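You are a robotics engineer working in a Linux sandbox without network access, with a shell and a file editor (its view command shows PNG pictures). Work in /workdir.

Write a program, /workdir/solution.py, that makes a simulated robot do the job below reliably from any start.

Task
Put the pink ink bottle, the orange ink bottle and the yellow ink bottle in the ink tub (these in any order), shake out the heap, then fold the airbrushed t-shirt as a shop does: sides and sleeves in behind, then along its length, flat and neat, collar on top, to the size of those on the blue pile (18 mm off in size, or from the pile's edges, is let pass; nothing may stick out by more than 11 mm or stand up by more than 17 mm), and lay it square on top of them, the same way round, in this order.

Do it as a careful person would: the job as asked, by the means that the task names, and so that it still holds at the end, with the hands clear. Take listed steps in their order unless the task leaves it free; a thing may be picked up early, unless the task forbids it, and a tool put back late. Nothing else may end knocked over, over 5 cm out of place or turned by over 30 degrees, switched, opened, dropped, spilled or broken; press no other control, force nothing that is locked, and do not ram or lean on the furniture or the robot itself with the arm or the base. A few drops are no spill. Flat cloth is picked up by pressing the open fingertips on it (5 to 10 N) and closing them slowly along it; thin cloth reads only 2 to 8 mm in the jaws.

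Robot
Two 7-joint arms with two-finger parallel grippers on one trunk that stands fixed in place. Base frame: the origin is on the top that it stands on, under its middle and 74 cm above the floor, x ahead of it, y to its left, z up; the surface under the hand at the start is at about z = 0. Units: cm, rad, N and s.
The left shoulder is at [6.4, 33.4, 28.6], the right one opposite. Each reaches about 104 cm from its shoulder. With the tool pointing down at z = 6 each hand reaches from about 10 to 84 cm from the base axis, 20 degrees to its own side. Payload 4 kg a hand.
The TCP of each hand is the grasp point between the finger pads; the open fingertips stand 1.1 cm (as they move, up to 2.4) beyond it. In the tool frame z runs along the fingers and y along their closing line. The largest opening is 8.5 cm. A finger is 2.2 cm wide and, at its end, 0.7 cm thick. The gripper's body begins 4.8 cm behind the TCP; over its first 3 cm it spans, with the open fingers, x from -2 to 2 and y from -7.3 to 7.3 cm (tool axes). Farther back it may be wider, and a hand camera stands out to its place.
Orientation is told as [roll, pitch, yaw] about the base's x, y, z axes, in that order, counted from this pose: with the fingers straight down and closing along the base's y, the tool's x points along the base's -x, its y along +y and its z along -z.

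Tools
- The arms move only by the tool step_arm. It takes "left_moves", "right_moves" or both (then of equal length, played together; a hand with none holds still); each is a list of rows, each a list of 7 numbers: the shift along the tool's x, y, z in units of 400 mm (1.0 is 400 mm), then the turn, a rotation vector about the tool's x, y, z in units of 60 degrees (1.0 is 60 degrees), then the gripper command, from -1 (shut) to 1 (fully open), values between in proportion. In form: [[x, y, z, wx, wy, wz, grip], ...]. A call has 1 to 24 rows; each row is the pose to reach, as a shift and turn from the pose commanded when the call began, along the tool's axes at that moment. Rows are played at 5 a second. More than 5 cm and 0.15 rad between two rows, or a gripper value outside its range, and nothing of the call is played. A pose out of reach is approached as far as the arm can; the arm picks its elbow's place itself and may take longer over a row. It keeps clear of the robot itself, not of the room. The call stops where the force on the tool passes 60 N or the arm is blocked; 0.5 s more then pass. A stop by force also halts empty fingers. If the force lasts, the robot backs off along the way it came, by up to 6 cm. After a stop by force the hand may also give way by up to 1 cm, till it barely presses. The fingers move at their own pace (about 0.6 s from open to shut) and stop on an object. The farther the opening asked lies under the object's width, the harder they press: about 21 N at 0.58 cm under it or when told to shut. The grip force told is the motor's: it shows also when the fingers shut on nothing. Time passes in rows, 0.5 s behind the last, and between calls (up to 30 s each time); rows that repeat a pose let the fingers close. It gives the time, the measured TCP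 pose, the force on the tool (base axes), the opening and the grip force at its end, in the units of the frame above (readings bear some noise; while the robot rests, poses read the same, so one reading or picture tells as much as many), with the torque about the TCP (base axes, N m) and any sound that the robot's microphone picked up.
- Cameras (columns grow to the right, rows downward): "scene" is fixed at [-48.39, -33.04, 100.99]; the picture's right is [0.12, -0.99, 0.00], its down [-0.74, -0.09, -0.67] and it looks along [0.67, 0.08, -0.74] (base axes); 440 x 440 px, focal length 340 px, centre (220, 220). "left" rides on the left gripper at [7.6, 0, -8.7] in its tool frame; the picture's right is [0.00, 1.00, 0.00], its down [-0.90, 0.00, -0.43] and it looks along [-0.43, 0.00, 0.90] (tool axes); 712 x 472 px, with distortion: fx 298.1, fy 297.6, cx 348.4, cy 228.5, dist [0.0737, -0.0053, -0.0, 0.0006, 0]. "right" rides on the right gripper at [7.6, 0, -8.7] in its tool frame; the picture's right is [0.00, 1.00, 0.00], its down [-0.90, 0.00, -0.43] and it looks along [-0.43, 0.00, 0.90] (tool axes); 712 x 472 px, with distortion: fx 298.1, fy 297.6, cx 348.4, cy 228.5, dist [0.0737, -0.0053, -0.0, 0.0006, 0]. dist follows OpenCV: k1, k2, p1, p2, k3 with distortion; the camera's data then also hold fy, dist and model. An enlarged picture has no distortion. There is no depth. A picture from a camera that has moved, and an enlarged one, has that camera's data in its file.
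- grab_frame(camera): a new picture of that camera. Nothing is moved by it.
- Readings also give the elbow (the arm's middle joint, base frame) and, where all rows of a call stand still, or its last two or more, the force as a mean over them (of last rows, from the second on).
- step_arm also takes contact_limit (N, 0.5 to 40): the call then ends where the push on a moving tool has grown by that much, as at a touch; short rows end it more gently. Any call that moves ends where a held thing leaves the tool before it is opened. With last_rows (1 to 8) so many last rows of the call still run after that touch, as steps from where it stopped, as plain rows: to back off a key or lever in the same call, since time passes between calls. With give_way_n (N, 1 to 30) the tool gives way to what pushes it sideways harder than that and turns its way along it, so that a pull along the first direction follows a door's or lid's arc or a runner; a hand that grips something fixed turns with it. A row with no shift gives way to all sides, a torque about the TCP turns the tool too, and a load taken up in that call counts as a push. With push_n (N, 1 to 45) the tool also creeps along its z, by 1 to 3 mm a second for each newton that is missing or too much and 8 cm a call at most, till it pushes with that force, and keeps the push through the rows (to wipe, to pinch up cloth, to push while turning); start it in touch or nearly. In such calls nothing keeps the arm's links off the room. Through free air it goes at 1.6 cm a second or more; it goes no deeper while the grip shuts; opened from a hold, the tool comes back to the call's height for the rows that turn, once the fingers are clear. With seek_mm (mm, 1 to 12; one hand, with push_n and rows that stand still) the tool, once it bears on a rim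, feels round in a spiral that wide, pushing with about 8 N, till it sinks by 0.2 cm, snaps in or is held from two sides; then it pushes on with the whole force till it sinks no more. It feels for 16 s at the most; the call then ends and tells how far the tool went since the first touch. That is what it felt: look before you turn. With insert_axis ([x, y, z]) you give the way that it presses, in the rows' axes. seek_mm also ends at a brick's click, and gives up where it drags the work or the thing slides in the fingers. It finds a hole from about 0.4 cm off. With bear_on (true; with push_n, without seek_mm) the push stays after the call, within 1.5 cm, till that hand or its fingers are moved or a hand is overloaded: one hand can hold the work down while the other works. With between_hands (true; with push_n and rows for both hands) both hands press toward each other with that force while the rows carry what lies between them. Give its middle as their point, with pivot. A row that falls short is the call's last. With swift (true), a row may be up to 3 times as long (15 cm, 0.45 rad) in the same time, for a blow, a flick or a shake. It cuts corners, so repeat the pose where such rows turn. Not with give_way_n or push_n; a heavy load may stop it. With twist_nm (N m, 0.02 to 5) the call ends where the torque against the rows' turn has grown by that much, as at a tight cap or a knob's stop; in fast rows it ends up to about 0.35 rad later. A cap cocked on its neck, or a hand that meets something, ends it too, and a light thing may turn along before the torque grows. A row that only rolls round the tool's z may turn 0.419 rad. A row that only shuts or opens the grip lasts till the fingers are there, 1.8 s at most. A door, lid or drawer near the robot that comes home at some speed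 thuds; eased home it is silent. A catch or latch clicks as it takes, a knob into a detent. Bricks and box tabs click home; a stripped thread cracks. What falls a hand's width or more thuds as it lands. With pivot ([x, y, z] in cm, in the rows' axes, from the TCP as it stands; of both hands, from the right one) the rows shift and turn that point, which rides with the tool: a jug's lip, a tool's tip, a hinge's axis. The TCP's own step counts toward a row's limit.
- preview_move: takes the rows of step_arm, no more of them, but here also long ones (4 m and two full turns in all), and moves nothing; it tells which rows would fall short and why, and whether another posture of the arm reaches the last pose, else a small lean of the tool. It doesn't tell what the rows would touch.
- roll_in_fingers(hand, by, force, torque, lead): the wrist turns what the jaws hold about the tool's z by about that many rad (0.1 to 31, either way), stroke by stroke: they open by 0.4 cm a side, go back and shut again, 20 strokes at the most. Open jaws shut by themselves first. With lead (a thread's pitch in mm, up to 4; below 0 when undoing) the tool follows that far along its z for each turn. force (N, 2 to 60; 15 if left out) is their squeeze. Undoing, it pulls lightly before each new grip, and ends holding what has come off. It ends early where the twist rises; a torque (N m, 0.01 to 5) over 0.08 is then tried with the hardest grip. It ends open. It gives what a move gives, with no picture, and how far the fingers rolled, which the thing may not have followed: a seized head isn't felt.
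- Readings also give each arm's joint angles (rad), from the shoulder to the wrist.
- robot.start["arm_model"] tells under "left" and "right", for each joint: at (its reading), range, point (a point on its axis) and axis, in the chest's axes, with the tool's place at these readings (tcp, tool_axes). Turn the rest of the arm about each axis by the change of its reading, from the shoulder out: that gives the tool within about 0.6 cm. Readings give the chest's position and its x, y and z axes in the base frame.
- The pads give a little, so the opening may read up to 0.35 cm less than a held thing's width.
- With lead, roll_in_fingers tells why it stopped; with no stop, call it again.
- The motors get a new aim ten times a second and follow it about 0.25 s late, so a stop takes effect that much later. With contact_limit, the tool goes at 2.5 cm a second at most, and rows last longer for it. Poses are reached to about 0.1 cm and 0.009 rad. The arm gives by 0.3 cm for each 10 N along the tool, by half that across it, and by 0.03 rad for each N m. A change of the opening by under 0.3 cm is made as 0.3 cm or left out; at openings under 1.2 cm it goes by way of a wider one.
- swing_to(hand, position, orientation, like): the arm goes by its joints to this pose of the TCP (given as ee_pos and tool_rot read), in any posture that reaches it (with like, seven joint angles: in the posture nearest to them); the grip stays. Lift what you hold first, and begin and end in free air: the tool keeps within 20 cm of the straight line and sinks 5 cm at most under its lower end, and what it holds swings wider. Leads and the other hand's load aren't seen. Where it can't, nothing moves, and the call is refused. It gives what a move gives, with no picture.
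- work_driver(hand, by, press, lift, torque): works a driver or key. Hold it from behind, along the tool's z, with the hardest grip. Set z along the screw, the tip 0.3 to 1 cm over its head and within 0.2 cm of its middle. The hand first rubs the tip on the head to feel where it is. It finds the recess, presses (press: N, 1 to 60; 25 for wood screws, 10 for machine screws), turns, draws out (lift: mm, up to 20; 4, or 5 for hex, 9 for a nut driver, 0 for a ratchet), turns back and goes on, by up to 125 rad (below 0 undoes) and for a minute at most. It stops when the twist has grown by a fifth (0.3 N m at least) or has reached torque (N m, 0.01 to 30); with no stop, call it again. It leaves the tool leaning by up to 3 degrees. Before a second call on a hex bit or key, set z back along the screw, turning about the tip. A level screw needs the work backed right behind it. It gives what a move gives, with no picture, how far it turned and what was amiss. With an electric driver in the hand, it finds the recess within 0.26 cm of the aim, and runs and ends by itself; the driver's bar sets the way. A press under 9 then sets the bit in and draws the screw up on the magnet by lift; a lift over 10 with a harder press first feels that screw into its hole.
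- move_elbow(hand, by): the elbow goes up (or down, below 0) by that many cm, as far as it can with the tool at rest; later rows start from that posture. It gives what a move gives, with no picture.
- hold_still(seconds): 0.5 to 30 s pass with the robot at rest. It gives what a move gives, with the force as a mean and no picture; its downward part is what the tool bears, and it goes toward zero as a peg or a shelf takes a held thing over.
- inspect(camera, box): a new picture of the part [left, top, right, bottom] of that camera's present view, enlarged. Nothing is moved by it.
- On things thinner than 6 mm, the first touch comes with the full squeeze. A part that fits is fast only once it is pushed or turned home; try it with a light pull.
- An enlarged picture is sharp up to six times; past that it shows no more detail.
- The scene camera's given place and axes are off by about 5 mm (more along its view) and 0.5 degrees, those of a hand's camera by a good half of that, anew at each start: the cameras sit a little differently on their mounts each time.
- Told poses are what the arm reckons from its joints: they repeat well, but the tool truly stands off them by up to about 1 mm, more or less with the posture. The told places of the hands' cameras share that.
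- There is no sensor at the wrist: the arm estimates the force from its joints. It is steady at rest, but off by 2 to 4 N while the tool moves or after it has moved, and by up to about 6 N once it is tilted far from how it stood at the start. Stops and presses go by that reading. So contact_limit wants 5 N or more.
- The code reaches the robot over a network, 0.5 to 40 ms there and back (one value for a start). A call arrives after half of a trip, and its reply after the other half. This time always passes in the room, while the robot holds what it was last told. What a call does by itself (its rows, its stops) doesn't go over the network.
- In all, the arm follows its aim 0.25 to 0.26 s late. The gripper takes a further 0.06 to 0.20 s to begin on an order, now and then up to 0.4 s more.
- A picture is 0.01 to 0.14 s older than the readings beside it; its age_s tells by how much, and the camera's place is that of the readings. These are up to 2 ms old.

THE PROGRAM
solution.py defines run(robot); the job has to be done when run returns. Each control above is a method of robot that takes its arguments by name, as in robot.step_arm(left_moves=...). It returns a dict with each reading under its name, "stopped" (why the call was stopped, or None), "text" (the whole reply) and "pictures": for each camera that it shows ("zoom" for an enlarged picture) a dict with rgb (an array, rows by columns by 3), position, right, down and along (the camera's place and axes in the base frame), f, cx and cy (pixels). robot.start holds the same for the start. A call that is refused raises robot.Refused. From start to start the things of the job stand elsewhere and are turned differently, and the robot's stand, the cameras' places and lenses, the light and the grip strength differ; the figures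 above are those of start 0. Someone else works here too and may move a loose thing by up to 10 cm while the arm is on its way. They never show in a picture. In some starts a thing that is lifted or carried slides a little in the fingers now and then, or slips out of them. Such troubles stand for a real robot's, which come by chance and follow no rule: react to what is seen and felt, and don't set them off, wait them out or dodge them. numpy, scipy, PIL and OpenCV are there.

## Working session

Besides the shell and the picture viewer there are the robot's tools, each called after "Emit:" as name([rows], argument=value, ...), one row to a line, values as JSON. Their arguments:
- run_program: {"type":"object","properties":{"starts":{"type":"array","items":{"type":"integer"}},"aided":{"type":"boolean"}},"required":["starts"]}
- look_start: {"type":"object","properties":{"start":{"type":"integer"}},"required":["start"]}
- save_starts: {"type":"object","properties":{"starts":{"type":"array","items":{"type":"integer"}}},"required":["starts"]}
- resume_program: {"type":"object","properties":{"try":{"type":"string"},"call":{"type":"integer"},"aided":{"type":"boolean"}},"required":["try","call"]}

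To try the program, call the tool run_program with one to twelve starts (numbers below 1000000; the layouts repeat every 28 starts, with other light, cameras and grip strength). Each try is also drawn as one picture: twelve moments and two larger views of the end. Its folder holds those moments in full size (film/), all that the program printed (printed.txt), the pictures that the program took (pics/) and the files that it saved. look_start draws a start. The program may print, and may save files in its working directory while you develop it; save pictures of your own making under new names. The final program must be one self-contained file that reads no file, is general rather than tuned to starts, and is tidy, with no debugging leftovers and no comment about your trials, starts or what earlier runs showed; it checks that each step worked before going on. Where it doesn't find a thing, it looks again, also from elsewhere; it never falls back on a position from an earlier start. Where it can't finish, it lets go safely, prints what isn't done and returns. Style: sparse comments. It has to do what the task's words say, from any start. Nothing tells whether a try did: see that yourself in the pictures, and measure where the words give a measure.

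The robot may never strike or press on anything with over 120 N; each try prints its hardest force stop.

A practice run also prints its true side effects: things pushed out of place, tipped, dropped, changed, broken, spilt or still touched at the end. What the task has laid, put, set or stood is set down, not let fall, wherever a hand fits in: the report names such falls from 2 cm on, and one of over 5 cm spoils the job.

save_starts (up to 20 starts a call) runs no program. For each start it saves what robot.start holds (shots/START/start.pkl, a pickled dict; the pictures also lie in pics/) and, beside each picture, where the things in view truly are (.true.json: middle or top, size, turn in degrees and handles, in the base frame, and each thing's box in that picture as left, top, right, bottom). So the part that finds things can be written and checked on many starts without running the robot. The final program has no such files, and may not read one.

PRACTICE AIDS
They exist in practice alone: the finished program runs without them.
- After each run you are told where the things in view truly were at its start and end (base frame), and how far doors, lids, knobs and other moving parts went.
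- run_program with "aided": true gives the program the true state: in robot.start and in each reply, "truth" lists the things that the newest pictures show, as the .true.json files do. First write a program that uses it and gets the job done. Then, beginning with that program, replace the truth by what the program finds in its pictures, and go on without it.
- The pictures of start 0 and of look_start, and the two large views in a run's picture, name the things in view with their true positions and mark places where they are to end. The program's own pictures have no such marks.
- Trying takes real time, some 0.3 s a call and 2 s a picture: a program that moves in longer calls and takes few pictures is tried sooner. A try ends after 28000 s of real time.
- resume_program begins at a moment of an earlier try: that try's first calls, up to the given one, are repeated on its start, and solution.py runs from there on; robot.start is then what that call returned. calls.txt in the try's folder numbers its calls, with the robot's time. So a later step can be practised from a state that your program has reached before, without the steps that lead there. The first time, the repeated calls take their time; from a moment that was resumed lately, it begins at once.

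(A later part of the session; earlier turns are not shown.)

```bash
cd /workdir; cat src/p3*
```

```text
# ---------------------------------------------------------------- moving and looking

class Script(dict):
    """Rows of states for one or both hands, built up piece by piece."""

    def __init__(self, start):
        super().__init__({hand: np.zeros((0, 7)) for hand in start})
        self.last = {hand: np.array(s, float) for hand, s in start.items()}

    def to(self, keys, step=4.6, turn=.135):
        keys = {hand: np.vstack([self.last[hand], keys[hand]]) for hand in self}
        for hand, rows in subdivide(keys, step, turn).items():
            self[hand], self.last[hand] = np.vstack([self[hand], rows]), rows[-1]
        return self

    def by(self, shift=(0., 0., 0.), z=None, opening=None, step=4.6):
        return self.to({hand: changed(s, shift, z, opening) for hand, s in self.last.items()}, step)

    def wait(self, rows):
        for _ in range(rows):
            self.by()
        return self


class Rig:
    """The robot: keeps track of what each hand was told, and plans its moves through free air."""

    def __init__(self, robot):
        self.robot, self.reading = robot, dict(robot.start)
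        self.aim, self.colours, self.room, self.posts = {}, {}, None, {}
        for hand in HANDS:
            self.aim[hand] = self.measured(hand)

    def measured(self, hand):
        r = self.reading
        axes = Rotation.from_euler('xyz', r[hand + '_tool_rot']).as_matrix() * [-1, 1, -1]
        lean = unit(axes[:2, 2]) * np.arccos(np.clip(-axes[2, 2], -1, 1))
        yaw = angle((rot(-lean[1], lean[0], 0) @ axes)[:2, 0])
        position = np.array(r[hand + '_ee_pos'], float)
        if hand in self.aim:
            near, opening = self.aim[hand][3], self.aim[hand][6]
        else:
            near = azimuth(hand, position) - .8 * JOINT_SIGN[hand][6] * r[hand + '_joint angles'][6]
            opening = min(self.width(hand), OPEN)
        return state(position, position[2], near + wrap(yaw - near), lean, opening)

    def width(self, hand):
        return self.reading[hand + '_width']

    def force(self, hand):
        return np.array(self.reading[hand + '_force'], float)

    def call(self, tool, **arguments):
        reply = getattr(self.robot, tool)(**arguments)
        self.reading.update(reply)
        return reply

    def script(self, *hands):
        return Script({hand: self.aim[hand] for hand in hands})

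    def balls(self, hand):
        return arm_balls(hand, self.aim[hand], np.array(self.reading[hand + '_elbow'], float))

    def play(self, rows, **options):
        """Plays the hands' rows; returns why they were stopped, or None."""
        scale = 3 if options.get('swift') else 1
        while len(next(iter(rows.values()))):
            rows, moves = self.script(*rows).to(rows, 4.9 * scale, .145 * scale), {}
            for hand in rows:
                now, axes = rows[hand][:24], tool_axes(self.aim[hand])
                turn = Rotation.from_matrix(axes.T @ tool_axes(now)).as_rotvec()
                moves[hand + '_moves'] = np.hstack([(now[:, :3] - self.aim[hand][:3]) @ axes / 40, turn / (np.pi / 3),
                                                    np.clip(2 * now[:, 6:] / OPEN - 1, -1, 1)]).tolist()
            stopped = self.call('step_arm', **moves, **options)['stopped']
            for hand in rows:
                now = rows[hand][:24]
                self.aim[hand] = now[norm(now[:, :3] - self.reading[hand + '_ee_pos']).argmin() if stopped else -1].copy()
                error = self.measured(hand) - self.aim[hand]
                if stopped or 'push_n' in options or norm(error[:3]) > 1.2 or norm(error[3:6]) > .06:
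                    self.aim[hand] += error
                elif self.aim[hand][2] > 8 and self.aim[hand][6] > 3:
                    self.aim[hand] += .5 * error
            if stopped and 'left the tool' in stopped:
                raise Slipped(stopped)
            if stopped and 'arm was blocked' in stopped:
                self.lift_elbows(rows)
            if stopped:
                return stopped
            rows = {hand: r[24:] for hand, r in rows.items()}
        return None

    def lift_elbows(self, hands):
        for hand in hands:
            if posture(hand, self.aim[hand])[1][4, 2] > self.reading[hand + '_elbow'][2] + 4:
                self.call('move_elbow', hand=hand, by=25.)

    def margin(self, rows, ignore=(), alone=False, drift=False):
        """Row by row, the least margin of the moving hands, with their elbows up or drifting as they will."""
        arms = {hand: follow(hand, self.reading[hand + '_joint angles'], r) if drift else posture(hand, r)[1:]
                for hand, r in rows.items()}
        gaps = [np.minimum(slack, self.room.clearance(hand, balls, ignore)) for hand, (balls, slack) in arms.items()]
        if not alone:
            gaps.append(arm_gap(*(arms[hand][0] if hand in arms else self.balls(hand) for hand in HANDS)))
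        return np.min(gaps, 0)

    def astray(self, rows, ignore):
        """The rows at which an elbow would have drifted toward something."""
        astray = self.margin(rows, ignore, drift=True) < np.minimum(self.margin(rows, ignore), 3.) - 1.
        for hand, r in rows.items():
            elbows = posture(hand, r)[1][3:, 4]
            astray[3:] |= (norm(elbows[:, :2] - SHOULDER[hand][:2]) < UPRIGHT) & (self.room.wall_gap(elbows) < 20)
        return astray

    def skim(self, rows, ignore=()):
        """Plays rows along the bench for as long as the elbows keep clear."""
        total, done = len(next(iter(rows.values()))), 0
        while done < total:
            rest = {hand: r[done:done + 24] for hand, r in rows.items()}
            astray = self.astray(rest, ignore)
            count = max(astray.argmax() - 1, 3 * (done == 0)) if astray.any() else min(len(astray), 20)
            if count < 1:
                break
            stopped = self.play({hand: r[:count] for hand, r in rest.items()})
            if stopped:
                self.play(self.script(*rows).by((0, 0, 9), opening=OPEN))
                raise Failed(stopped)
            done += count

    def glide(self, rows, ignore=()):
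        """Plays rows through free air, pausing to lift an elbow that would drift into something."""
        while len(next(iter(rows.values()))):
            astray = self.astray(rows, ignore)
            count = len(astray)
            if astray.any():
                aloft = np.flatnonzero(np.min([r[:, 2] for r in rows.values()], 0) > 8)
                before = aloft[aloft < astray.argmax() - 1]
                count = 1 + (before[-1] if len(before) else astray.argmax() + 1)
            stopped = self.play({hand: r[:count] for hand, r in rows.items()})
            if stopped:
                raise Failed(stopped)
            rows = {hand: r[count:] for hand, r in rows.items()}
            if count < len(astray):
                for hand in rows:
                    self.settle(hand, 2.5)

    def settle(self, hand, allowed=5.):
        """Brings a wandering elbow back up."""
        joints, balls, _ = posture(hand, self.aim[hand])
        twisted = np.abs(joints - self.reading[hand + '_joint angles']).max() > 1.2 and abs(joints[5]) > .4
        if self.aim[hand][2] > 8 and (twisted or norm(balls[4] - self.reading[hand + '_elbow']) > allowed):
            self.swing(hand, self.aim[hand])

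    def let_go(self, hand, low=3.5):
        """Lowers what the hand may still hold, opens it and takes it up."""
        if self.aim[hand][6] < 1 and self.width(hand) > .15 and self.aim[hand][2] > low:
            try:
                self.play(self.script(hand).by(z=min(self.aim[hand][2], low + 11)))
                self.play(self.script(hand).by(z=low, step=.5), contact_limit=7)
            except Slipped:
                pass
        self.play(self.script(hand).by(opening=max(self.aim[hand][6], 5.)).wait(2)
                  .by(z=max(self.aim[hand][2], low + 12)).by(opening=OPEN))

    def unwind(self):
        """Rolls each hand until its camera faces away from its shoulder, the middle of the wrist's range."""
        keys = {}
        for hand in HANDS:
            keys[hand] = self.aim[hand].copy()
            keys[hand][3], keys[hand][6] = azimuth(hand, keys[hand]), OPEN
        self.play(self.script(*HANDS).to(keys))

    def way(self, hand, goal, other, floor=0., ignore=()):
        """The shortest way to a state that clears the room and the other arm's balls, and its margin."""
        start = self.aim[hand]
        ends = self.room.margin(hand, np.array([start, goal]), other, ignore)
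        need, best = min(2.5, ends.min() - .2), None
        lowest = max(floor, min(start[2], goal[2]) + 3, 10.)
        options = [[goal]] if min(start[2], goal[2]) >= max(floor, 10.) else []
        for radius in (None, 52., 62.):
            for z in (lowest, max(lowest, 20.), max(lowest, 30.), max(lowest, 42.)):
                a, b = changed(start, z=max(start[2], z)), changed(goal, z=max(goal[2], z))
                a[6] = goal[6] if start[6] > goal[6] > 3 else start[6]
                options.append(np.vstack([arc(hand, a, b, radius), goal]))
        for refit in (False, True):
            for keys in options[::3] if refit else options:
                if refit:
                    keys = fit_leans(self.room, hand, np.vstack([start, keys]), (0, -1), other, ignore)[0][1:]
                script = Script({hand: start}).to({hand: keys})
                margin = self.room.margin(hand, script[hand], other, ignore).min()
                score = 30 * min(margin - need, 0) - len(script[hand])
                if best is None or score > best[0]:
                    best = score, script, margin
            if best[2] >= need:
                break
        return best[1], best[2] - min(need, 0.)

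    def travel(self, hand, goal, floor=0., ignore=(), sight=None, gap=1.):
        """Takes a hand to a state through free air; the other arm first makes room if it has to."""
        script, margin = self.way(hand, goal, self.balls(OTHER[hand]), floor, ignore)
        if margin < gap or sight is not None:
            alone, free = self.way(hand, goal, None, floor, ignore)
            if self.make_room(OTHER[hand], (alone if free > margin + .5 else script)[hand], sight):
                script, margin = self.way(hand, goal, self.balls(OTHER[hand]), floor, ignore)
        if margin < -.5:
            raise Failed(f'the {hand} arm finds no clear way')
        self.glide(script, ignore)
        if norm(self.aim[hand][:3] - goal[:3]) > 1 and self.aim[hand][2] > 8:
            self.swing(hand, goal)
        if norm(self.aim[hand][:3] - goal[:3]) > 1:
            raise Failed(f'the {hand} arm did not get there')

    def swing(self, hand, goal):
        orientation = Rotation.from_matrix(tool_axes(goal) * [-1, 1, -1]).as_euler('xyz')
        try:
            self.call('swing_to', hand=hand, position=goal[:3].tolist(), orientation=orientation.tolist(),
                      like=posture(hand, goal)[0].tolist())
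        except self.robot.Refused:
            return
        self.aim[hand] = self.measured(hand)

    def posts_of(self, hand):
        """Clear states high over the bench, to look from or to wait at."""
        if hand not in self.posts:
            az, r, z, out, side, roll = product(np.arange(-2.4, 2.5, .2), [34, 43, 52, 61, 70, 79], [26, 38, 50, 62, 72],
                                                [.1, .4, .7, 1.], [-.4, 0, .4], [-1.6, -.8, 0, .8, 1.6]).T
            e = heading(az)
            posts = state(SHOULDER[hand][:2] + r[:, None] * e, z, az + roll, out[:, None] * e + side[:, None] * perp(e))
            posts = posts[self.room.bench.distance(posts) < 12]
            self.posts[hand] = posts[self.room.margin(hand, posts) > 4]
        return self.posts[hand]

    def effort(self, hand, states):
        d = states - self.aim[hand]
        return np.maximum(norm(d[..., :3]), 33 * norm(d[..., 3:6]))

    def make_room(self, hand, rows, sight=None):
        """Moves an idle hand off the other arm's rows and its lines of sight; says whether it had to."""
        busy = posture(OTHER[hand], rows[np.linspace(0, len(rows) - 1, min(len(rows), 14)).astype(int)])[1]

        def room_left(balls):
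            gap = np.min([arm_gap(balls, b) for b in busy], 0)
            if sight is not None:
                gap = np.minimum(gap, (norm(balls[..., 3:, None, :] - sight) - BALL_RADII[3:, None]).min((-1, -2)))
            return gap

        if room_left(self.balls(hand)) > 3:
            return False
        posts = self.posts_of(hand)
        posts = posts[np.abs(posts[:, 3] - azimuth(hand, posts)) < .1][::2]
        score = np.minimum(room_left(posture(hand, posts)[1]), 12) - .03 * self.effort(hand, posts)
        for goal in posts[np.argsort(-score)[:40:4]]:
            script, margin = self.way(hand, changed(goal, opening=OPEN * (self.aim[hand][6] > 1)), self.balls(OTHER[hand]))
            if margin > 0:
                self.glide(script)
                self.settle(hand)
                return True
        return False

    def view(self, camera, picture=None):
        picture = picture or self.call('grab_frame', camera=camera)['pictures'][camera]
        view = View(picture, camera if camera in HANDS else None, self.colours.get(camera))
        self.colours[camera] = view.bench_colour
        hiders = [MAST, [[-2, 0, 6, 8.5]]]
        for hand in HANDS:
            balls = np.column_stack([self.balls(hand), BALL_RADII])
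            hiders += [balls[:5] if hand == camera else balls, [[*SHOULDER[hand][:2], z, 5.8] for z in range(2, 27, 6)]]
        view.hiders, view.post = np.concatenate(hiders), np.copy(self.aim.get(camera))
        return view

    def sight(self, hand, posts, points):
        """How well each point is seen from each post: 0 if hidden, more if near and from above."""
        axes = tool_axes(posts)
        eye = posts[:, :3] + axes @ CAMERA_AT
        d = points - eye[:, None]
        local = d @ (axes @ CAMERA_AXES.T)
        x, y = (local[..., i] / np.maximum(local[..., 2], 1e-3) for i in (0, 1))
        seen = (local[..., 2] > 0) & (np.abs(x) < 1.) & (y > -.68) & ((y < .09) | ((np.abs(x) < .25) & (y < .48)))
        length = norm(d)
        for foot, radius in [(SHOULDER[h][:2], 8.) for h in HANDS] + [(np.array([-2., 0.]), 5.)]:
            t = np.clip(((foot - eye[:, None, :2]) * d[..., :2]).sum(-1) / (norm(d[..., :2]) ** 2 + 1e-6), 0, 1)
            nearest = eye[:, None] + t[..., None] * d
            seen &= (norm(nearest[..., :2] - foot) > radius) | (t > .97)
        return seen * (d[..., 2] / length) ** 2 * (50 / length) ** .5

    def look(self, points, hands=HANDS, avoid=(), apart=8.):
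        """Goes where the points are best seen from, and returns the view."""
        options = []
        for hand in hands:
            posts = self.posts_of(hand)
            sight = self.sight(hand, posts, points)
            score = (sight > 0).mean(1) * 2 + sight.mean(1) - .0012 * self.effort(hand, posts)
            for place in avoid:
                score -= apart / 40 * (norm(posts[:, :3] - place[:3]) < apart)
            options += [(score[i], hand, posts[i]) for i in np.argsort(-score)[:12:3]]
        for _, hand, post in sorted(options, key=lambda option: -option[0]):
            eye = post[:3] + tool_axes(post) @ CAMERA_AT
            some = points[np.linspace(0, len(points) - 1, min(len(points), 12)).astype(int)]
            try:
                self.travel(hand, post, sight=np.linspace(eye, some, 8).reshape(-1, 3))
            except Failed:
                continue
            return self.view(hand)
        raise Failed('no place to look from')

    def survey(self, views, thorough):
        """Adds views from both hands until every part of the bench has been seen about that well."""
        half = self.room.bench.size / 2
        spots = at_height(to_world(self.room.bench.frame, product(np.linspace(-half[0] - 3, half[0] + 3, 24),
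                                                                 np.linspace(2 - half[1], half[1] - 2, 11))), 0.)
        spots = spots[self.room.free(spots, 9) > 1]
        known = np.zeros(len(spots))
        for _ in range(5):
            options = []
            for hand in HANDS:
                posts = self.posts_of(hand)[::3]
                gain = np.maximum(np.minimum(self.sight(hand, posts, spots), thorough) - known, 0).mean(1)
                gain -= .0002 * self.effort(hand, posts)
                options += [(gain[i], hand, posts[i]) for i in np.argsort(-gain)[:9:3]]
            for gain, hand, post in sorted(options, key=lambda option: -option[0]):
                if gain < .012:
                    return
                try:
                    self.travel(hand, post)
                except Failed:
                    continue
                views.append(self.view(hand))
                known = np.maximum(known, self.sight(hand, post[None], spots)[0] * views[-1].sees(spots))
                break
```

```bash
cd /workdir; cat src/p4*
```

```text
# ---------------------------------------------------------------- the things on the bench

TUB_SIZE, TUB_HEIGHT = np.array([15., 13.]), 4.5
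PILE_SIZE, PILE_HEIGHT = np.array([23., 21.]), 4.1  # the size only starts the search
BOTTLE_RADIUS, BOTTLE_HEIGHT = 1.8, 9.9


def standing(xy):
    return Block([*xy, 0], [0, 0], BOTTLE_HEIGHT + .4, BOTTLE_RADIUS)


def find_tub(room, views, near):
    grid = Grid(near, 16, .3)
    evidence = np.minimum(*(Mosaic(grid, views, z)(lambda view: 1. * view.grey() - view.bench()) for z in (.3, TUB_HEIGHT)))
    evidence[room.bench.distance(grid.xy) > 0] = 0
    tub, match = fit_rectangle(grid, evidence, TUB_SIZE, TUB_HEIGHT)
    return tub if match > .4 else None


def find_pile(views, near, height=PILE_HEIGHT):
    """The top shirt of the pile, its frame pointing from the print to the collar, and how clearly it was seen."""
    grid = Grid(near, 24, .25)
    mosaic = Mosaic(grid, views, height - 1.4)
    cloth = mosaic(lambda view: np.maximum(view.shirt(), ~view.bench() & (view.light < 4.2)))
    pile, match = fit_rectangle(grid, (2 * cloth - 1) * mosaic.seen, PILE_SIZE, height + .2, True)
    printed = (mosaic(View.inked) > .5) & (pile.distance(grid.xy) < 0)
    if grid.area(printed) < 25:
        return pile, 0.
    quarters = np.round(wrap(angle(pile.xy - grid.xy[printed].mean(0)) - pile.frame[2]) / (np.pi / 2))
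    pile.frame[2] += quarters * np.pi / 2
    pile.size = pile.size[::-1] if quarters % 2 else pile.size
    return pile, match


def find_things(room, views):
    """Enters the pile, the heap, the tub and the rags in the room; returns what was not found."""
    grid = Grid(room.bench.corners(), 2, .5)
    mosaic, on_bench = Mosaic(grid, views, 2.), room.bench.distance(grid.xy) < 1
    blue = grid.opened((mosaic(View.shirt_blue) > .7) & on_bench, 1.)
    inked = (mosaic(View.inked) > .5) & on_bench
    shirts = []
    for part in grid.parts(grid.opened(blue | inked, 2.5), 70):
        if grid.area(part & blue) > 100:
            shirts.append(part)
        else:
            whole = ndimage.binary_dilation(part, iterations=12, mask=inked)
            room.things[f'rag {len(room.things)}'] = Lump(grid.outline(whole), 5.5)
    piles = [find_pile(views, grid.xy[part].mean(0)) for part in shirts]
    if piles and max(match for _, match in piles) > .4:
        room.things['pile'] = max(piles, key=lambda found: found[1])[0]
        heaps = [part for part in shirts if room.things['pile'].distance(grid.xy[part].mean(0)) > 0]
        if heaps:
            room.things['heap'] = Lump(grid.outline(heaps[0]), 9.)
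    grey = np.minimum(mosaic(View.grey), 1 - 4 * mosaic(View.bench)) > .5
    for part in grid.parts(grid.opened(grey & (room.bench.distance(grid.xy) < -3), 2.), 50):
        tub = find_tub(room, views, grid.xy[part].mean(0))
        if tub:
            room.things['tub'] = tub
            break
    spot_bottles(room, views, INKS)
    return [name for name in ('pile', 'heap', 'tub', *INKS) if name not in room.things]


def ink_spot(room, view, ink):
    """The pixel in the middle of a bottle's coloured body, or None."""
    _, _, stats, pixels = cv2.connectedComponentsWithStats(view.inked(ink).astype(np.uint8))
    coloured = [thing for name, thing in room.things.items() if name.startswith(('pile', 'heap', 'rag'))]
    for i in 1 + np.argsort(-stats[1:, 4])[:8]:
        point, low = at_height(view.ground(pixels[i], 5.), 5.), view.ground(pixels[i], 3.)
        area = stats[i, 4] * (norm(point - view.position) / view.focal[0]) ** 2
        around = point + np.array([[1.5, 0, 0], [-1.5, 0, 0], [0, 1.5, 0], [0, -1.5, 0]])
        if (2.5 < area < 28 and view.sees(around).all() and room.bench.distance(point) < 0
                and all(thing.distance(low) > 1.5 for thing in coloured)):
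            return pixels[i]
    return None


def spot_bottles(room, views, inks):
    """Enters each bottle, as standing, where its best view shows it; returns the inks that were seen."""
    seen = []
    for ink in inks:
        places, quality = [], []
        for view in views:
            pixel = ink_spot(room, view, ink)
            if pixel is not None:
                xy = view.ground(pixel, 5.)
                places.append(xy + .5 * unit(xy - view.position[:2]))
                quality.append(view.ray(pixel)[2] ** 4 * 20 / view.position[2])
        if places:
            votes = (norm(np.array(places)[:, None] - places) < 4).sum(1)
            room.things[ink] = standing(places[np.argmax(votes + quality)])
            seen.append(ink)
    return seen


def look_round(rig):
    """Maps the bench and everything on it."""
    views = [rig.view(camera, rig.robot.start['pictures'][camera]) for camera in ('scene', *HANDS)]
    rig.room = Room(*find_bench(views))
    rig.unwind()
    views += [rig.view(hand) for hand in HANDS]
    for thorough in (.55, .9, 1.3):
        rig.survey(views, thorough)
        rig.room, rig.posts = Room(*find_bench(views)), {}
        missing = find_things(rig.room, views)
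        if not missing:
            return
    raise Failed('not found: ' + ', '.join(missing))


# ---------------------------------------------------------------- the bottles

TUB_SPOTS = np.array([[-3.4, -2.4], [3.4, -2.4], [0., 2.6]])
BOTTLE_LEANS = np.array([-.785, -.6, -.45, -.3, -.15, 0., .15, .3, .45, .6, .785, .95])
BOTTLE_HOLD, HOVER = 7., 13.


def rate_holds(room, hand, options, ignore):
    margin = np.minimum(room.margin(hand, options, ignore=ignore), room.margin(hand, changed(options, (0, 0, HOVER))))
    return np.minimum(margin, 4) + 4 * np.minimum(margin - 1, 0) - .3 * np.abs(options[..., 3] - azimuth(hand, options))


def upright_holds(room, hand, xy, z, opening, ignore):
    """For each lean of the hand, the score and the state of its best hold on a bottle that stands at xy."""
    yaw = azimuth(hand, xy) + np.arange(-2.6, 2.61, .13)
    options = state(xy, z, yaw, BOTTLE_LEANS[:, None, None] * heading(yaw), opening)
    score = rate_holds(room, hand, options, ignore)
    return score.max(1), options[np.arange(len(options)), score.argmax(1)]


def bottle_holds(room, hand, ink):
    """As upright_holds; a lying bottle is taken aslant, so that the opposite slant stands it up."""
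    bottle = room.things[ink]
    if bottle.height > BOTTLE_HEIGHT:
        return upright_holds(room, hand, bottle.xy, BOTTLE_HOLD, 6., (ink,))
    az = azimuth(hand, bottle.xy)
    yaw = az + wrap(bottle.frame[2] + np.pi * (BOTTLE_LEANS < 0) - az)
    options = state(to_world(bottle.frame, [1., 0.]), 2.55, yaw, -.785 * heading(bottle.frame[2]), 6.)
    return rate_holds(room, hand, options, (ink,)) - 99 * (np.abs(BOTTLE_LEANS) != .785), options


def plan_bottle(room, inks, spots):
    """The bottle to move next, the hand, the spot in the tub, and the states that take it and set it down."""
    options = []
    for hand in HANDS:
        puts = {spot: upright_holds(room, hand, to_world(room.things['tub'].frame, TUB_SPOTS[spot]), BOTTLE_HOLD + .4, 5., ())
                for spot in spots}
        for ink in inks:
            ease, takes = bottle_holds(room, hand, ink)
            for spot, (put_ease, put) in puts.items():
                score = ease + put_ease - 2 * np.abs(BOTTLE_LEANS)
                best = score.argmax()
                options.append((score[best], ink, hand, spot, takes[best], put[best], best))
    score, *plan = max(options, key=lambda option: option[0])
    if score < -12:
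        raise Failed('no hand can move the bottles')
    return plan


def find_bottle(rig, ink, near):
    """Looks for a bottle from two sides, which tells whether it stands or lies."""
    room, sightings, posts = rig.room, [], []
    for reach in (10, 10, 22, 40, 40):
        points = at_height(near + reach * product([-1, 0, 1], [-1, 0, 1]), 3.)
        view = rig.look(points[room.bench.distance(points) < 3], avoid=posts, apart=28.)
        posts.append(view.post)
        pixel = ink_spot(room, view, ink)
        if pixel is not None:
            sightings.append((view, pixel))
            near = view.ground(pixel, 4.)
        if len(sightings) == 2:
            break
    else:
        raise Failed(f'the {ink} bottle is not in sight')
    views = [view for view, _ in sightings]
    spread = [norm(np.subtract(*(view.ground(pixel, z) for view, pixel in sightings))) for z in (2.6, 6.2)]
    if spread[1] < spread[0]:
        spot_bottles(room, views, [ink])
        return
    body = np.mean([view.ground(pixel, 2.6) for view, pixel in sightings], 0)
    turns = np.arange(72) * np.pi / 36
    inside, outside = product(np.arange(-5.4, 3.3, .6), [-1.2, 0, 1.2]), product(np.arange(-5.4, 5.6, 1.), [-2.5, 2.5])
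    frames = at_height(np.broadcast_to(body, (72, 2)), turns)[:, None]
    score = sum(sign * view.sample(view.bench(), at_height(to_world(frames, local), BOTTLE_RADIUS)).mean(1)
                for view in views for sign, local in ((-1, inside), (1, np.vstack([outside, [[5., 0]] * 6]))))
    turn = angle((np.exp(20 * (score - score.max()))[:, None] * heading(turns)).sum(0))
    room.things[ink] = Block([*body - heading(turn), turn], [BOTTLE_HEIGHT - 2, 1.6], 2 * BOTTLE_RADIUS, 1.)


def find_tub_again(rig, view=None):
    """Updates the tub's place, with the bottles in it; returns how far it has moved."""
    room = rig.room
    old = room.things['tub']
    tub = view and find_tub(room, [view], old.xy)
    if not tub or norm(tub.xy - old.xy) > 2:
        around = at_height(old.xy + 14 * product([-1, 0, 1], [-1, 0, 1]), 2.)
        hands = [hand for hand in HANDS if rig.aim[hand][6] > 3]
        tub = find_tub(room, [rig.look(around, hands), rig.view('scene'), *([view] if view else [])], old.xy)
    if not tub:
        raise Failed('the tub is not in sight')
    if norm(tub.xy - old.xy) < 2:
        return 0.
    tub.frame[2] = old.frame[2] + wrap(2 * (tub.frame[2] - old.frame[2])) / 2
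    for ink in INKS:
        if ink in room.things and old.distance(room.things[ink].xy) < 0:
            room.things[ink] = standing(to_world(tub.frame, to_local(old.frame, room.things[ink].xy)))
    room.things['tub'] = tub
    return norm(tub.corners() - old.corners()).max()


def take_bottle(rig, ink, hand, take):
    """Picks a bottle up; False if things are not where they were."""
    room = rig.room
    rig.travel(hand, changed(take, (0, 0, HOVER), opening=OPEN), floor=18.)
    before = {name: room.things[name] for name in INKS}
    if before[ink].height > BOTTLE_HEIGHT:
        seen = spot_bottles(room, [rig.view(hand)], [name for name in INKS if before[name].height > BOTTLE_HEIGHT])
        if ink not in seen:
            find_bottle(rig, ink, before[ink].xy)
        if ink not in seen or any(norm(room.things[name].xy - before[name].xy) > 2 for name in seen):
            return False
        take = changed(take, room.things[ink].xy - take[:2])
    rig.settle(hand)
    stopped = rig.play(rig.script(hand).to({hand: [changed(take, (0, 0, 7)), take]}, 3.))
    if not stopped:
        rig.play(rig.script(hand).by(opening=0.).wait(3))
    if stopped or abs(rig.width(hand) - 2 * BOTTLE_RADIUS) > .5:
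        raise Failed(f'the {ink} bottle was missed')
    return True


def set_bottle(rig, ink, hand, spot, lean):
    """Carries the held bottle over the tub and stands it on its spot."""
    room = rig.room
    for _ in range(3):
        xy = to_world(room.things['tub'].frame, TUB_SPOTS[spot])
        put = upright_holds(room, hand, xy, BOTTLE_HOLD + .4, 5., ())[1][lean]
        rig.travel(hand, changed(put, (0, 0, HOVER), opening=0.), floor=BOTTLE_HOLD + HOVER)
        view = rig.view(hand)
        view.hiders = np.vstack([view.hiders, [[*changed(rig.aim[hand], (0, 0, z))[:3], 2.3] for z in (-6, -4, -2, 0, 2)]])
        if find_tub_again(rig, view) < 1.5 and norm(rig.aim[hand][:2] - xy) < 1:
            break
    put[:2] = to_world(room.things['tub'].frame, TUB_SPOTS[spot])
    rig.settle(hand)
    rig.play(rig.script(hand).to({hand: [changed(put, (0, 0, 9), opening=0.), changed(put, (0, 0, 2.5), opening=0.)]}))
    rig.play(rig.script(hand).by(z=put[2] - 1.8, step=.4), contact_limit=6)
    rig.play(rig.script(hand).by(opening=5.).wait(2).by((0, 0, HOVER)).by(opening=OPEN).wait(2))
    room.things[ink] = standing(put[:2])
    if not spot_bottles(room, [rig.view(hand)], [ink]) or room.things['tub'].distance(room.things[ink].xy) > -1:
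        raise Failed(f'the {ink} bottle is not in the tub')


def tidy_bottles(rig):
    room = rig.room
    for _ in range(14):
        tub = room.things['tub']
        inks = [ink for ink in INKS if tub.distance(room.things[ink].xy) > -1]
        if not inks:
            return
        gaps = np.min([room.things[ink].distance(to_world(tub.frame, TUB_SPOTS)) for ink in INKS], 0)
        ink, hand, spot, take, _, lean = plan_bottle(room, inks, np.argsort(-gaps)[:len(inks)])
        try:
            if take_bottle(rig, ink, hand, take):
                del room.things[ink]
                rig.play(rig.script(hand).by(z=BOTTLE_HOLD + HOVER + .4))
                set_bottle(rig, ink, hand, spot, lean)
        except Failed as trouble:
            print('Looking for the bottle again:', trouble)
            near = rig.aim[hand][:2].copy() if isinstance(trouble, Slipped) or ink not in room.things else room.things[ink].xy
            rig.let_go(hand, BOTTLE_HOLD)
            room.things[ink] = standing(near)
            find_bottle(rig, ink, near)
    raise Failed('the bottles are not all in the tub')
```

```bash
cd /workdir; cat src/p5* src/p7*
```

```text
# ---------------------------------------------------------------- seeing the shirt

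# The open shirt: x runs from the hem to the collar. This is its left half.
HALF_SHIRT = np.array([[0, 0], [0, 17.1], [28.9, 17.7], [28.3, 21.9], [37, 27.2], [44.4, 14.9], [47.5, 6.7], [48.5, 5.6], [47.4, 0]])
HEM_CORNER, SLEEVE_TIP, SHOULDER_SEAM = HALF_SHIRT[[1, 4, 5]]
PRINT_AT, PRINT_RADIUS = np.array([28.5, 0.]), 8.


def resampled(polygon, step):
    closed = np.vstack([polygon, polygon[:1]])
    along = np.r_[0, np.cumsum(norm(np.diff(closed, axis=0)))]
    steps = np.arange(0, along[-1], step)
    return np.column_stack([np.interp(steps, along, closed[:, i]) for i in (0, 1)])


class Shape:
    """A region of a grid, with its outline (anticlockwise, a point each cm) and the distance from that."""

    def __init__(self, grid, mask):
        self.grid, self.mask, self.area = grid, mask, grid.area(mask)
        self.field = ndimage.gaussian_filter(grid.depth(mask), .7)
        self.slope = np.gradient(ndimage.gaussian_filter(self.field, .6 / grid.cell), grid.cell)
        outline = ndimage.gaussian_filter1d(grid.outline(mask), 1.5, axis=0, mode='wrap')
        self.outline = resampled(outline if (perp(outline) * np.roll(outline, -1, 0)).sum() > 0 else outline[::-1], 1.)

    def depth(self, xy):
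        return self.grid.sample(self.field, xy, -20.)

    def inward(self, xy):
        return unit(np.stack([self.grid.sample(slope, xy) for slope in self.slope], -1))

    def edge(self, start, direction, reach=9.):
        """Where a ray from inside leaves the region, or None."""
        ray = start + np.arange(0, reach, .1)[:, None] * direction
        outside = self.depth(ray) < 0
        return ray[outside.argmax()] if outside.any() and not outside[0] else None


def pattern():
    polygon = np.vstack([HALF_SHIRT, HALF_SHIRT[-2:0:-1] * [1, -1]])
    grid = Grid(polygon, 15, .25)
    corners = np.round((polygon - grid.origin) / grid.cell)[:, ::-1].astype(np.int32)
    return Shape(grid, cv2.fillPoly(np.zeros(grid.xy.shape[:2], np.uint8), [corners], 1) > 0)


PATTERN = pattern()


class Match:
    """A pose of the open shirt's pattern, and which points of its outline the seen outline bears out."""

    def __init__(self, shirt, frame):
        self.frame = frame = np.array(frame)
        normals = PATTERN.inward(PATTERN.outline)
        for tolerance in (1.6, 1.3, 1., 1., .8, .8, .8):
            points, turned = to_world(frame, PATTERN.outline), to_world([0, 0, frame[2]], normals)
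            depth, inward = shirt.depth(points), shirt.inward(points)
            self.fits = np.exp(-.5 * (depth / tolerance) ** 2) * ((inward * turned).sum(1) > .8) * (np.abs(depth) < 2 * tolerance)
            slope = np.column_stack([inward, (inward * perp(points - frame[:2])).sum(1)]) * self.fits[:, None]
            frame -= np.linalg.solve(slope.T @ slope + np.diag([.3, .3, 100.]), slope.T @ (depth * self.fits))
        self.stray = 4. * (PATTERN.depth(to_local(frame, shirt.samples)) < -1.2).sum()
        self.score = self.fits.sum() - .12 * self.stray
        self.print_seen = (norm(to_local(frame, shirt.printed) - PRINT_AT) < PRINT_RADIUS + 3).sum() * shirt.grid.cell ** 2

    def near(self, point, radius):
        """The share of the outline round a point of the pattern that fits."""
        return self.fits[norm(PATTERN.outline - point) < radius].mean()

    def flat_side(self, side):
        """Whether that side lies out flat, from the hem corner by the sleeve to the shoulder."""
        parts = ((HEM_CORNER, 8, .55), ([16, 17.4], 8, .65), (SLEEVE_TIP, 8, .5), ([46, 10], 5, .5))
        return all(self.near(np.multiply(point, [1, side]), radius) > least for point, radius, least in parts)


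class Shirt(Shape):
    """The shirt as seen from above."""

    def __init__(self, room, views, near, z=.5):
        grid = Grid(near, 32, .3)
        blocks = [thing for name, thing in room.things.items() if name not in (*HANDS, 'mast')]
        mosaic = Mosaic(grid, views, z, blocks)
        blue, inset = mosaic(View.shirt_blue), -room.bench.distance(grid.xy)
        cloth = np.where(inset > 1, mosaic(View.shirt) > .42, (blue > .7) & (inset > -4))
        cloth, blue = grid.opened(grid.closed(cloth, .6), .6), blue > .7
        parts = sorted(grid.parts(cloth, 25), key=lambda part: -(part & blue).sum())
        if not parts or grid.area(parts[0] & blue) < 20:
            raise Failed('the shirt is not in sight')
        super().__init__(grid, ndimage.binary_fill_holes(parts[0]))
        self.printed = grid.xy[grid.opened(mosaic(View.inked) > .5, .6) & self.mask]
        spots = product(*(np.arange(low, high, 2.) for low, high in zip(self.outline.min(0), self.outline.max(0))))
        self.samples = spots[self.depth(spots) > 0]
        self.views, self.z = views, z

    def unseen_rim(self, room):
        """Points next to the shirt that the hands' cameras have not seen."""
        rim = self.outline - 1.5 * self.inward(self.outline)
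        rim = at_height(rim[room.free(rim) > 2.5], .5)
        return rim[~np.any([view.sees(rim) for view in self.views if view.hand], 0)]

    def tips(self):
        """The corners of the outline: (point, inward direction, share of a disc round it that is cloth)."""
        disc = product(np.arange(-4.5, 4.6, .5), np.arange(-4.5, 4.6, .5))
        disc = disc[norm(disc) < 4.6]
        inside = self.depth(self.outline[:, None] + disc) > 0
        share = inside.mean(1)
        corner = (share == ndimage.minimum_filter1d(share, 9, mode='wrap')) & (share < .41)
        return [(self.outline[i], unit(disc[inside[i]].mean(0)), share[i]) for i in np.flatnonzero(corner)]

    def match(self):
        """The pose of the open shirt that explains most of the outline."""
        chords = []
        for outline, step in ((self.outline, 2), (PATTERN.outline, 1)):
            a, b = outline[::step], np.roll(outline, -12, 0)[::step]
            chords.append(((a + b) / 2, angle(b - a), norm(b - a)))
        (middle, turn, length), (own_middle, own_turn, own_length) = chords
        i, j = np.nonzero(np.abs(length[:, None] - own_length) < 1.)
        turn = turn[i] - own_turn[j]
        frames = at_height(to_world(at_height(middle[i], turn), -own_middle[j]), turn)
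        score = 3 * np.exp(-.5 * (self.depth(to_world(frames[:, None], PATTERN.outline[::3])) / 1.2) ** 2).sum(1)
        frames, score = frames[np.argsort(-score)[:900]], np.sort(score)[::-1][:900]
        score = score - .12 * 16 * (PATTERN.depth(to_local(frames[:, None], self.samples[::4])) < -2).sum(1)
        matches = []
        for _ in range(20):
            best = frames[score.argmax()]
            matches.append(Match(self, best))
            score[(norm(to_world(frames, PRINT_AT) - to_world(best, PRINT_AT)) < 2.5) & (np.abs(wrap(frames[:, 2] - best[2])) < .12)] = -1e3
        return max(matches, key=lambda match: match.score + .1 * min(match.print_seen, 150))


def see_shirt(rig, near, z):
    """Looks at the shirt where it should be, then round about, then all over the bench."""
    room, views = rig.room, []
    near = near[room.bench.distance(near) < 4]
    for search in range(3):
        if search == 0 and len(near):
            views.append(rig.look(at_height(near, z)))
        else:
            rig.survey(views, .5 * search)
            near = room.bench.corners()
        try:
            shirt = Shirt(room, views + [rig.view('scene')], near, z)
            break
        except Failed:
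            shirt = None
    if shirt is None:
        raise Failed('the shirt is not in sight')
    for _ in range(3):
        rim = shirt.unseen_rim(room)
        if len(rim) < 2:
            break
        around = (shirt.outline - 2 * shirt.inward(shirt.outline))[::8]
        beyond = rim[:, :2] - 5 * shirt.inward(rim)
        points = np.vstack([around, beyond[np.linspace(0, len(rim) - 1, len(around)).astype(int)]])
        views.append(rig.look(at_height(points, 0.), avoid=[view.post for view in views]))
        shirt = Shirt(room, views + shirt.views[-1:], shirt.outline, z)
    return shirt

# ---------------------------------------------------------------- handling cloth

V = dict()


def along_jaws(s, vector):
    """The part of a level vector that lies along the closing line of the fingers."""
    closing = perp(heading(s[3]))
    return closing * (closing @ vector)


def closed_to(s, gap, toward):
    """The state at another opening, with the lower fingertip at its old height and the one on the side 'toward' in place."""
    axes = tool_axes(s)
    shift = (tip_length(s[6]) - tip_length(gap)) * axes[:, 2]
    shift += np.r_[along_jaws(s, toward), -abs(axes[2, 1])] * (s[6] - gap) / 2
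    return changed(s, shift, opening=gap)


def best_of(plan, choices):
    """The best of the plans (score first) that can be made, or None."""
    options = []
    for choice in choices:
        try:
            options.append(plan(*choice))
        except Failed as trouble:
            note('unplanned', plan.__name__, choice if len(str(choice)) < 60 else '', trouble)
    return max(options, key=lambda option: option[0], default=None)


class Handler:
    """Looks at the shirt, pinches it, lays it and slides it."""

    def __init__(self, rig):
        self.rig, self.room = rig, rig.room
        self.heap = self.room.things.pop('heap')
        self.reach = Reach(self.room)
        self.shirt, self.match, self.extra_press = None, None, 0.
        self.prospects, self.good_places = {}, []

    def look(self, near, z=.5):
        self.shirt = see_shirt(self.rig, np.asarray(near), z)
        self.match = self.shirt.match()

    def approach(self, starts):
        """Brings the hands over these states."""
        rig = self.rig
        hovers = {hand: changed(s, (0, 0, 9)) for hand, s in starts.items()}
        for i, hand in enumerate([*starts, *starts]):
            if np.abs(rig.aim[hand] - hovers[hand]).max() > .6:
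                rig.travel(hand, hovers[hand], gap=-.4 if i else 1.)
                rig.settle(hand, 3.5)
        if max(np.abs(rig.aim[hand] - hovers[hand]).max() for hand in starts) > 1:
            raise Failed('the arms are in each other\'s way')

    def check_unmoved(self, hand):
        """Makes sure that the hand's camera shows the shirt as it was last seen."""
        grid = Grid([self.rig.aim[hand][:2]], 8, .4)
        view = self.rig.view(hand)
        view.hiders = np.vstack([view.hiders, [[*changed(self.rig.aim[hand], (0, 0, z))[:3], 3.5] for z in (0, 3)]])
        mosaic = Mosaic(grid, [view], self.shirt.z + .3, [thing for thing in self.room.things.values() if thing.height < 12])
        depth = self.shirt.depth(grid.xy)
        clear = mosaic.seen & (np.abs(depth) > 1 + self.shirt.z) & (self.room.bench.distance(grid.xy) < -1)
        if grid.area(clear & np.where(depth > 0, mosaic(View.bench) > .5, mosaic(View.shirt_blue) > .7)) > 10:
            raise Missed('the shirt has been moved')

    def pinch(self, starts, toward=(0., 0.), feel=False, press=0.):
        """Presses the fingertips on the cloth and closes them along it; the finger on the side 'toward' stays put."""
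        rig, press = self.rig, .25 + self.extra_press + press
        self.check_unmoved(next(iter(starts)))
        opening = next(iter(starts.values()))[6]
        if rig.play(rig.script(*starts).to({hand: changed(s, (0, 0, 1.2)) for hand, s in starts.items()}, 3.5)):
            raise Failed('something is in the way of the fingers')
        if feel:
            rig.play(rig.script(*starts).wait(4), push_n=7)
            starts = {hand: changed(s, z=max(s[2], rig.aim[hand][2] - .15)) for hand, s in starts.items()}
        script = rig.script(*starts).to({hand: changed(s, (0, 0, -press)) for hand, s in starts.items()}, .5).wait(1)
        for gap in [*np.linspace(opening, 1.5, max(int(opening - .5), 2))[1:], 0.]:
            script.to({hand: changed(closed_to(s, gap, toward), (0, 0, -press)) for hand, s in starts.items()})
        rig.play(script.wait(2))
        rig.play(rig.script(*starts).by((0, 0, 1.25 + press)))
        if min(rig.width(hand) for hand in starts) < .12:
            self.extra_press = min(self.extra_press + .15, .45)
            self.release(starts, -np.asarray(toward), 3.)
            raise Missed('the pinch missed')
        self.extra_press = 0.

    def release(self, hands, onward, stroke):
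        """Opens the hands; with a direction, the rear finger stays put and then strokes the held edge over."""
        script, onward = self.rig.script(*hands), np.asarray(onward)
        for _ in range(2):
            script.to({hand: closed_to(s, s[6] + V.get('open_by', 2.2), -onward) for hand, s in script.last.items()})
        keys = {hand: [s, changed(s, (*stroke * onward, .2)), changed(s, (*stroke * onward, 4.2)),
                       changed(s, (*stroke * onward, 8.7), opening=OPEN)] for hand, s in script.last.items()}
        keys = with_leans(self.room, keys, (0,), {hand: s[4:6] for hand, s in script.last.items()})
        script.wait(1).to({hand: k[1] for hand, k in keys.items()}, 1.)
        self.rig.play(script.to({hand: k[2:] for hand, k in keys.items()}))

    def stretch(self, lay, span):
        """Draws the hands apart till the cloth between them is taut, to that span at the most."""
        rig = self.rig
        now = {hand: rig.aim[hand] for hand in lay.starts}
        least = norm(np.subtract(*now.values())[:2])
        for width in np.arange(span, least + 1, -2.):
            wide = spread_to(now, width)
            if min(rig.margin(subdivide(keys)).min() for keys in
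                   ({hand: [now[hand], wide[hand]] for hand in now}, lay.descent_keys(self.room, wide))) > -.3:
                if rig.play(rig.script(*now).to(wide, .5), contact_limit=5):
                    taut = {hand: rig.aim[hand] for hand in now}
                    rig.play(rig.script(*now).to(spread_to(taut, norm(np.subtract(*taut.values())[:2]) - 1.)))
                return

    def shake(self, hands):
        script = self.rig.script(*hands)
        for _ in range(2):
            script.by((0, 0, -9), step=14).wait(1).by((0, 0, 9), step=14).wait(1)
        if self.rig.margin(script, alone=len(hands) == 1).min() > -.3:
            self.rig.play(script, swift=True)

    def clear_way(self, hand, rows, drop):
        """Takes the idle arm out of the way of a hand's rows and of the cloth that hangs from it."""
        cloth = np.concatenate([changed(rows[::3], (0, 0, -share * drop))[:, :3] for share in (.3, .6, .9)])
        self.rig.make_room(OTHER[hand], rows, cloth)
        if self.rig.margin({hand: rows}).min() < -.5:
            raise Failed('the arms are in each other\'s way')

    def take(self, lay, **how):
        self.approach(lay.starts)
        if len(lay.starts) == 1:
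            self.clear_way(*next(iter(lay.rows.items())), lay.drop)
        self.pinch(lay.starts, **how)

    def lay_down(self, lay, shake=False, span=None):
        rig, hands = self.rig, list(lay.starts)
        rig.glide(rig.script(*hands).to({hand: keys[1:] for hand, keys in lay.carry.items()}))
        if span:
            self.stretch(lay, span)
        if shake:
            self.shake(hands)
        note('hang', self)
        keys = lay.descent_keys(self.room, {hand: rig.aim[hand] for hand in hands})
        rig.glide(rig.script(*hands).to({hand: k[1:-1] for hand, k in keys.items()}))
        self.release(hands, heading(lay.frame[2]) * (lay.stroke > 0), lay.stroke)

    def slide(self, keys, push, check):
        """Presses the open fingertips on a thing and takes it along, as far as the arms can."""
        rig, starts = self.rig, {hand: k[0] for hand, k in keys.items()}
        self.approach(starts)
        if len(keys) == 1:
            self.clear_way(*next(iter(keys.items())), 0.)
        check(next(iter(keys)))
        rig.play(rig.script(*keys).to({hand: changed(s, (0, 0, 1.8)) for hand, s in starts.items()}).to(starts, .6))
        rig.play(rig.script(*keys).wait(8), push_n=push)
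        keys = {hand: changed(k, z=rig.aim[hand][2] - .03 * push) for hand, k in keys.items()}
        rig.skim(rig.script(*keys).to(keys, 1.8, .11), ('pile',))
        rig.play(rig.script(*keys).by((0, 0, 9), opening=OPEN))

    def slid_to(self, frame, keys):
        """Where a slide has taken the thing that lay in this frame."""
        hand, k = next(iter(keys.items()))
        start, now = k[0, [0, 1, 3]], self.rig.aim[hand][[0, 1, 3]]
        return shifted(now, to_local(start, frame), frame[2] - start[2])


# ---------------------------------------------------------------- shaking the shirt out

LONGEST_CHORD = 55.
LINE = np.array([[x, side * y, give] for x, y, give in ((2, 3, 0), (-12, 7, 0), (-25, 10, 1), (-38, 11, 1), (-50, 9, 1), (-56, 3, 2))
                 for side in (-1, 0, 1)], float)
EDGES = [('side', ('hem', 1), ('shoulder', 1)), ('side', ('shoulder', -1), ('hem', -1)),
         ('sleeve', ('hem', 1), ('sleeve', 1)), ('sleeve', ('sleeve', -1), ('hem', -1)),
         ('hem', ('hem', -1), ('hem', 1)), ('collar', ('shoulder', 1), ('shoulder', -1))]
EDGE_WORTH = {'side': 8., 'sleeve': 0., 'hem': -1., 'collar': 3.}


def lay_frame(a, b):
    """The frame, in the pattern's, of a lay that holds these two points of it."""
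    return np.array([*(a + b) / 2, angle(a - b) - np.pi / 2])


def footprint_of(frame, give):
    """The part of the pattern that trails behind such a frame; the sleeves may lie less freely by the give."""
    points = np.vstack([PATTERN.outline[::6], HALF_SHIRT, HALF_SHIRT * [1, -1], product([10, 25, 40], [-8, 0, 8])])
    local = to_local(frame, points)
    return np.column_stack([np.minimum(local[:, 0], 1.), local[:, 1], np.where(np.abs(points[:, 1]) > 18, give, 0.)])


def fold_line(side):
    return np.array([[2., 10.8 * side], [43.6, 10.8 * side]])


class Shaker(Handler):
    """Opens the heap: hangs it from a corner, then from two far corners, then by the ends of an edge."""

    def look_behind(self, lay, footprint):
        self.look(to_world(lay.frame, np.vstack([footprint[:, :2], footprint[:, :2] * [1, -1]]) * 1.05 + [2, 0]))

    def homeward(self, frames, ease):
        """The ease, less for frames far from where the shirt can be folded."""
        distance = norm(to_world(frames, [-15., 0.])[:, None] - self.good_places).min(1)
        return np.minimum(ease, 5) - .05 * np.maximum(distance - 35, 0)

    def corner_at(self, point, within):
        """The corner of the outline that stands for a corner of the pattern."""
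        place = to_world(self.match.frame, point)
        tip = min(self.shirt.tips(), key=lambda tip: norm(tip[0] - place) + 15 * tip[2], default=None)
        if tip is None or norm(tip[0] - place) > within:
            raise Failed('that corner does not show')
        return tip

    def corner_holds(self, tips):
        points = [point + 2 * inward for point, inward, _ in tips]
        if min(self.room.free(point) for point in points) < .5:
            return []
        return grips(self.room, points, [angle(inward) + np.pi / 2 for _, inward, _ in tips], .8, 4.)

    def plan_line(self, holds, drop=58.):
        def later(frames, _):
            return self.homeward(frames, self.reach.of_pair(frames, [[0, 0], [8 - drop, 0]]))

        return plan_lay(self.rig, self.reach, holds, drop, LINE * [drop / 58, 1, 1], later)

    def line_lay(self, tips):
        """Hangs the shirt from one of these corners, shakes it and draws it out in a line."""
        for tip in tips:
            try:
                lay = self.plan_line(self.corner_holds([tip]), 58. if self.shirt.area > 400 else 52.)
            except Failed:
                continue
            self.take(lay, feel=self.shirt.area < 620)
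            self.lay_down(lay, shake=True)
            self.look_behind(lay, LINE)
            return [lay.frame[:2]]
        raise Failed('no corner of the shirt can be taken')

    def plan_chord(self, *tips):
        slack = norm(tips[0][0] - tips[1][0]) - 3
        span = min(slack + 6, LONGEST_CHORD)
        drop, half = 38. if span > 48 else 46., span / 2 + 2
        half_print = ((1, half, 0), (1, half / 2, 0), (-.3 * drop, .8 * half, 1), (-.6 * drop, 17, 1), (-.9 * drop, 9, 3))
        footprint = np.array([[x, side * y, give] for x, y, give in half_print for side in (-1, 0, 1)])

        def later(frames, _):
            ease = [self.reach.of_pair(frames, [[0, side * half], [-32, -side * 6]]) for side in (-1, 1)]
            return self.homeward(frames, np.mean(ease, 0))

        lay = plan_lay(self.rig, self.reach, self.corner_holds(tips), drop, footprint, later, span, (1, -1))
        return lay.score, 'chord', lay, footprint, min(slack + 16, LONGEST_CHORD)

    def landmark(self, name, side):
        """Where the outline shows a hem corner, a sleeve's tip or a shoulder, and the pattern's point that is held there."""
        match = self.match
        if name != 'shoulder':
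            corner, inset = (HEM_CORNER, [1.4, -1.4]) if name == 'hem' else (SLEEVE_TIP, [-.2, -2.])
            return self.corner_at(corner * [1, side], 12.), (corner + inset) * [1, side]
        inward = heading(match.frame[2] - side * 2.85)
        edge = self.shirt.edge(to_world(match.frame, SHOULDER_SEAM * [1, side]) + 4 * inward, -inward, 7.)
        if edge is None or match.near([46, 11 * side], 5) < .5:
            raise Failed('that shoulder does not show')
        return (edge, inward, .5), (SHOULDER_SEAM + [-2., -.6]) * [1, side]

    def plan_edge(self, history, kind, *ends):
        """A lay by the two ends of one of the shirt's edges, that ends with the print up if it can."""
        tips, held = zip(*(self.landmark(*end) for end in ends))
        fit = [self.match.near(point, 7) for point in held]
        if kind == 'hem' and min(fit) < .45:
            raise Failed('the hem does not show')
        frame, span = lay_frame(*held), norm(held[0] - held[1])
        footprint, upward = footprint_of(frame, 4.), 1 if self.match.print_seen > 2 else -1

        def later(frames, mirror):
            options = []
            for hand, side in itertools.product(HANDS, (1, -1)):
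                ease = self.reach.of_pair(frames, to_local(frame, fold_line(-side)) * [1, mirror],
                                          mirror * (np.pi / 2 - frame[2]), hands=[hand])
                further = mirror != upward or side not in (ends[0][1], ends[1][1])
                options.append(np.minimum(ease, np.minimum(self.prospects[hand, side * mirror], 5) - 5 * further))
            return self.homeward(frames, np.maximum(np.max(options, 0), -6))

        lay = plan_lay(self.rig, self.reach, self.corner_holds(tips), -footprint[:, 0].min(), footprint, later, span, (1, -1), neat=True)
        if lay.score < -18:
            raise Failed('there is no room for that')
        return lay.score + 5 * sum(fit) + EDGE_WORTH[kind] - 8 * history[-3:].count(kind), kind, lay, footprint, span + .5

    def plan_spread(self, held, history):
        """The two-handed lay that opens the shirt further, or None; held is where the hands last let go."""
        tips = self.shirt.tips()
        if not history or 'line' not in history[-6:] and len(history) >= 6 or not tips:
            return None
        if self.match.score > 56:
            plan = best_of(self.plan_edge, [(history, *edge) for edge in EDGES])
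            if plan:
                return plan
        near, pairs = [min(tips, key=lambda tip: norm(tip[0] - end) + 15 * tip[2]) for end in held], []
        if len(held) == 2 and self.shirt.area > 650 and history[-3:] != ['chord'] * 3:
            across = perp(unit(held[0] - held[1]))
            apex = max(tips, key=lambda tip: abs((tip[0] - held[0]) @ across) - 20 * tip[2])
            if abs((apex[0] - held[0]) @ across) > 16:
                pairs = [(tip, apex) for tip in near if norm(tip[0] - apex[0]) > 24]
        if len(held) == 1:
            far = max(tips, key=lambda tip: norm(tip[0] - held[0]) - 25 * tip[2])
            pairs = [(near[0], far)] if norm(far[0] - near[0][0]) > 43 else []
        return best_of(self.plan_chord, pairs[-1:]) or best_of(self.plan_chord, pairs[:-1])

    def open_further(self, held, history):
        """Does one lay; returns where the hands let go."""
        plan = self.plan_spread(held, history)
        if plan is None:
            tips = self.shirt.tips()
            if len(held) == 1:
                tips.sort(key=lambda tip: 25 * tip[2] - norm(tip[0] - held[0]))
            else:
                tips.sort(key=lambda tip: tip[2] + .2 * np.random.random())
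            kind, held = 'line', self.line_lay(tips)
        else:
            _, kind, lay, footprint, span = plan
            note('lay', kind, lay.score, lay.frame, lay.way[0], span, lay.starts)
            self.take(lay)
            self.lay_down(lay, shake=True, span=span)
            held = [self.rig.aim[hand][:2].copy() for hand in lay.starts]
            self.look_behind(lay, footprint)
        history.append(kind)
        note('did', kind)
        return held

    def free_hands(self):
        """After a mishap: lays down what is still held and opens the hands; returns where the shirt may be."""
        rig = self.rig
        holding = [hand for hand in HANDS if rig.aim[hand][6] < 1 and rig.width(hand) > .12]
        near = [self.shirt.outline[::6]] + [rig.aim[hand][:2] + 15 * heading(np.arange(6)) for hand in HANDS if rig.aim[hand][6] < 1]
        for hand in HANDS:
            if hand not in holding and (rig.aim[hand][6] < OPEN or rig.aim[hand][2] < 10):
                rig.let_go(hand)
        if len(holding) == 2 and rig.aim['left'][2] > 12:
            rig.let_go(holding.pop(), rig.aim['right'][2])
        if len(holding) == 1 and rig.aim[holding[0]][2] > 12:
            try:
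                lay = self.plan_line([(0., {holding[0]: rig.aim[holding[0]]})])
                self.clear_way(holding[0], lay.rows[holding[0]], lay.drop)
                self.lay_down(lay)
                near, holding = [to_world(lay.frame, LINE[:, :2])], []
            except Failed:
                pass
        for hand in holding:
            rig.let_go(hand)
        return np.vstack(near)
```

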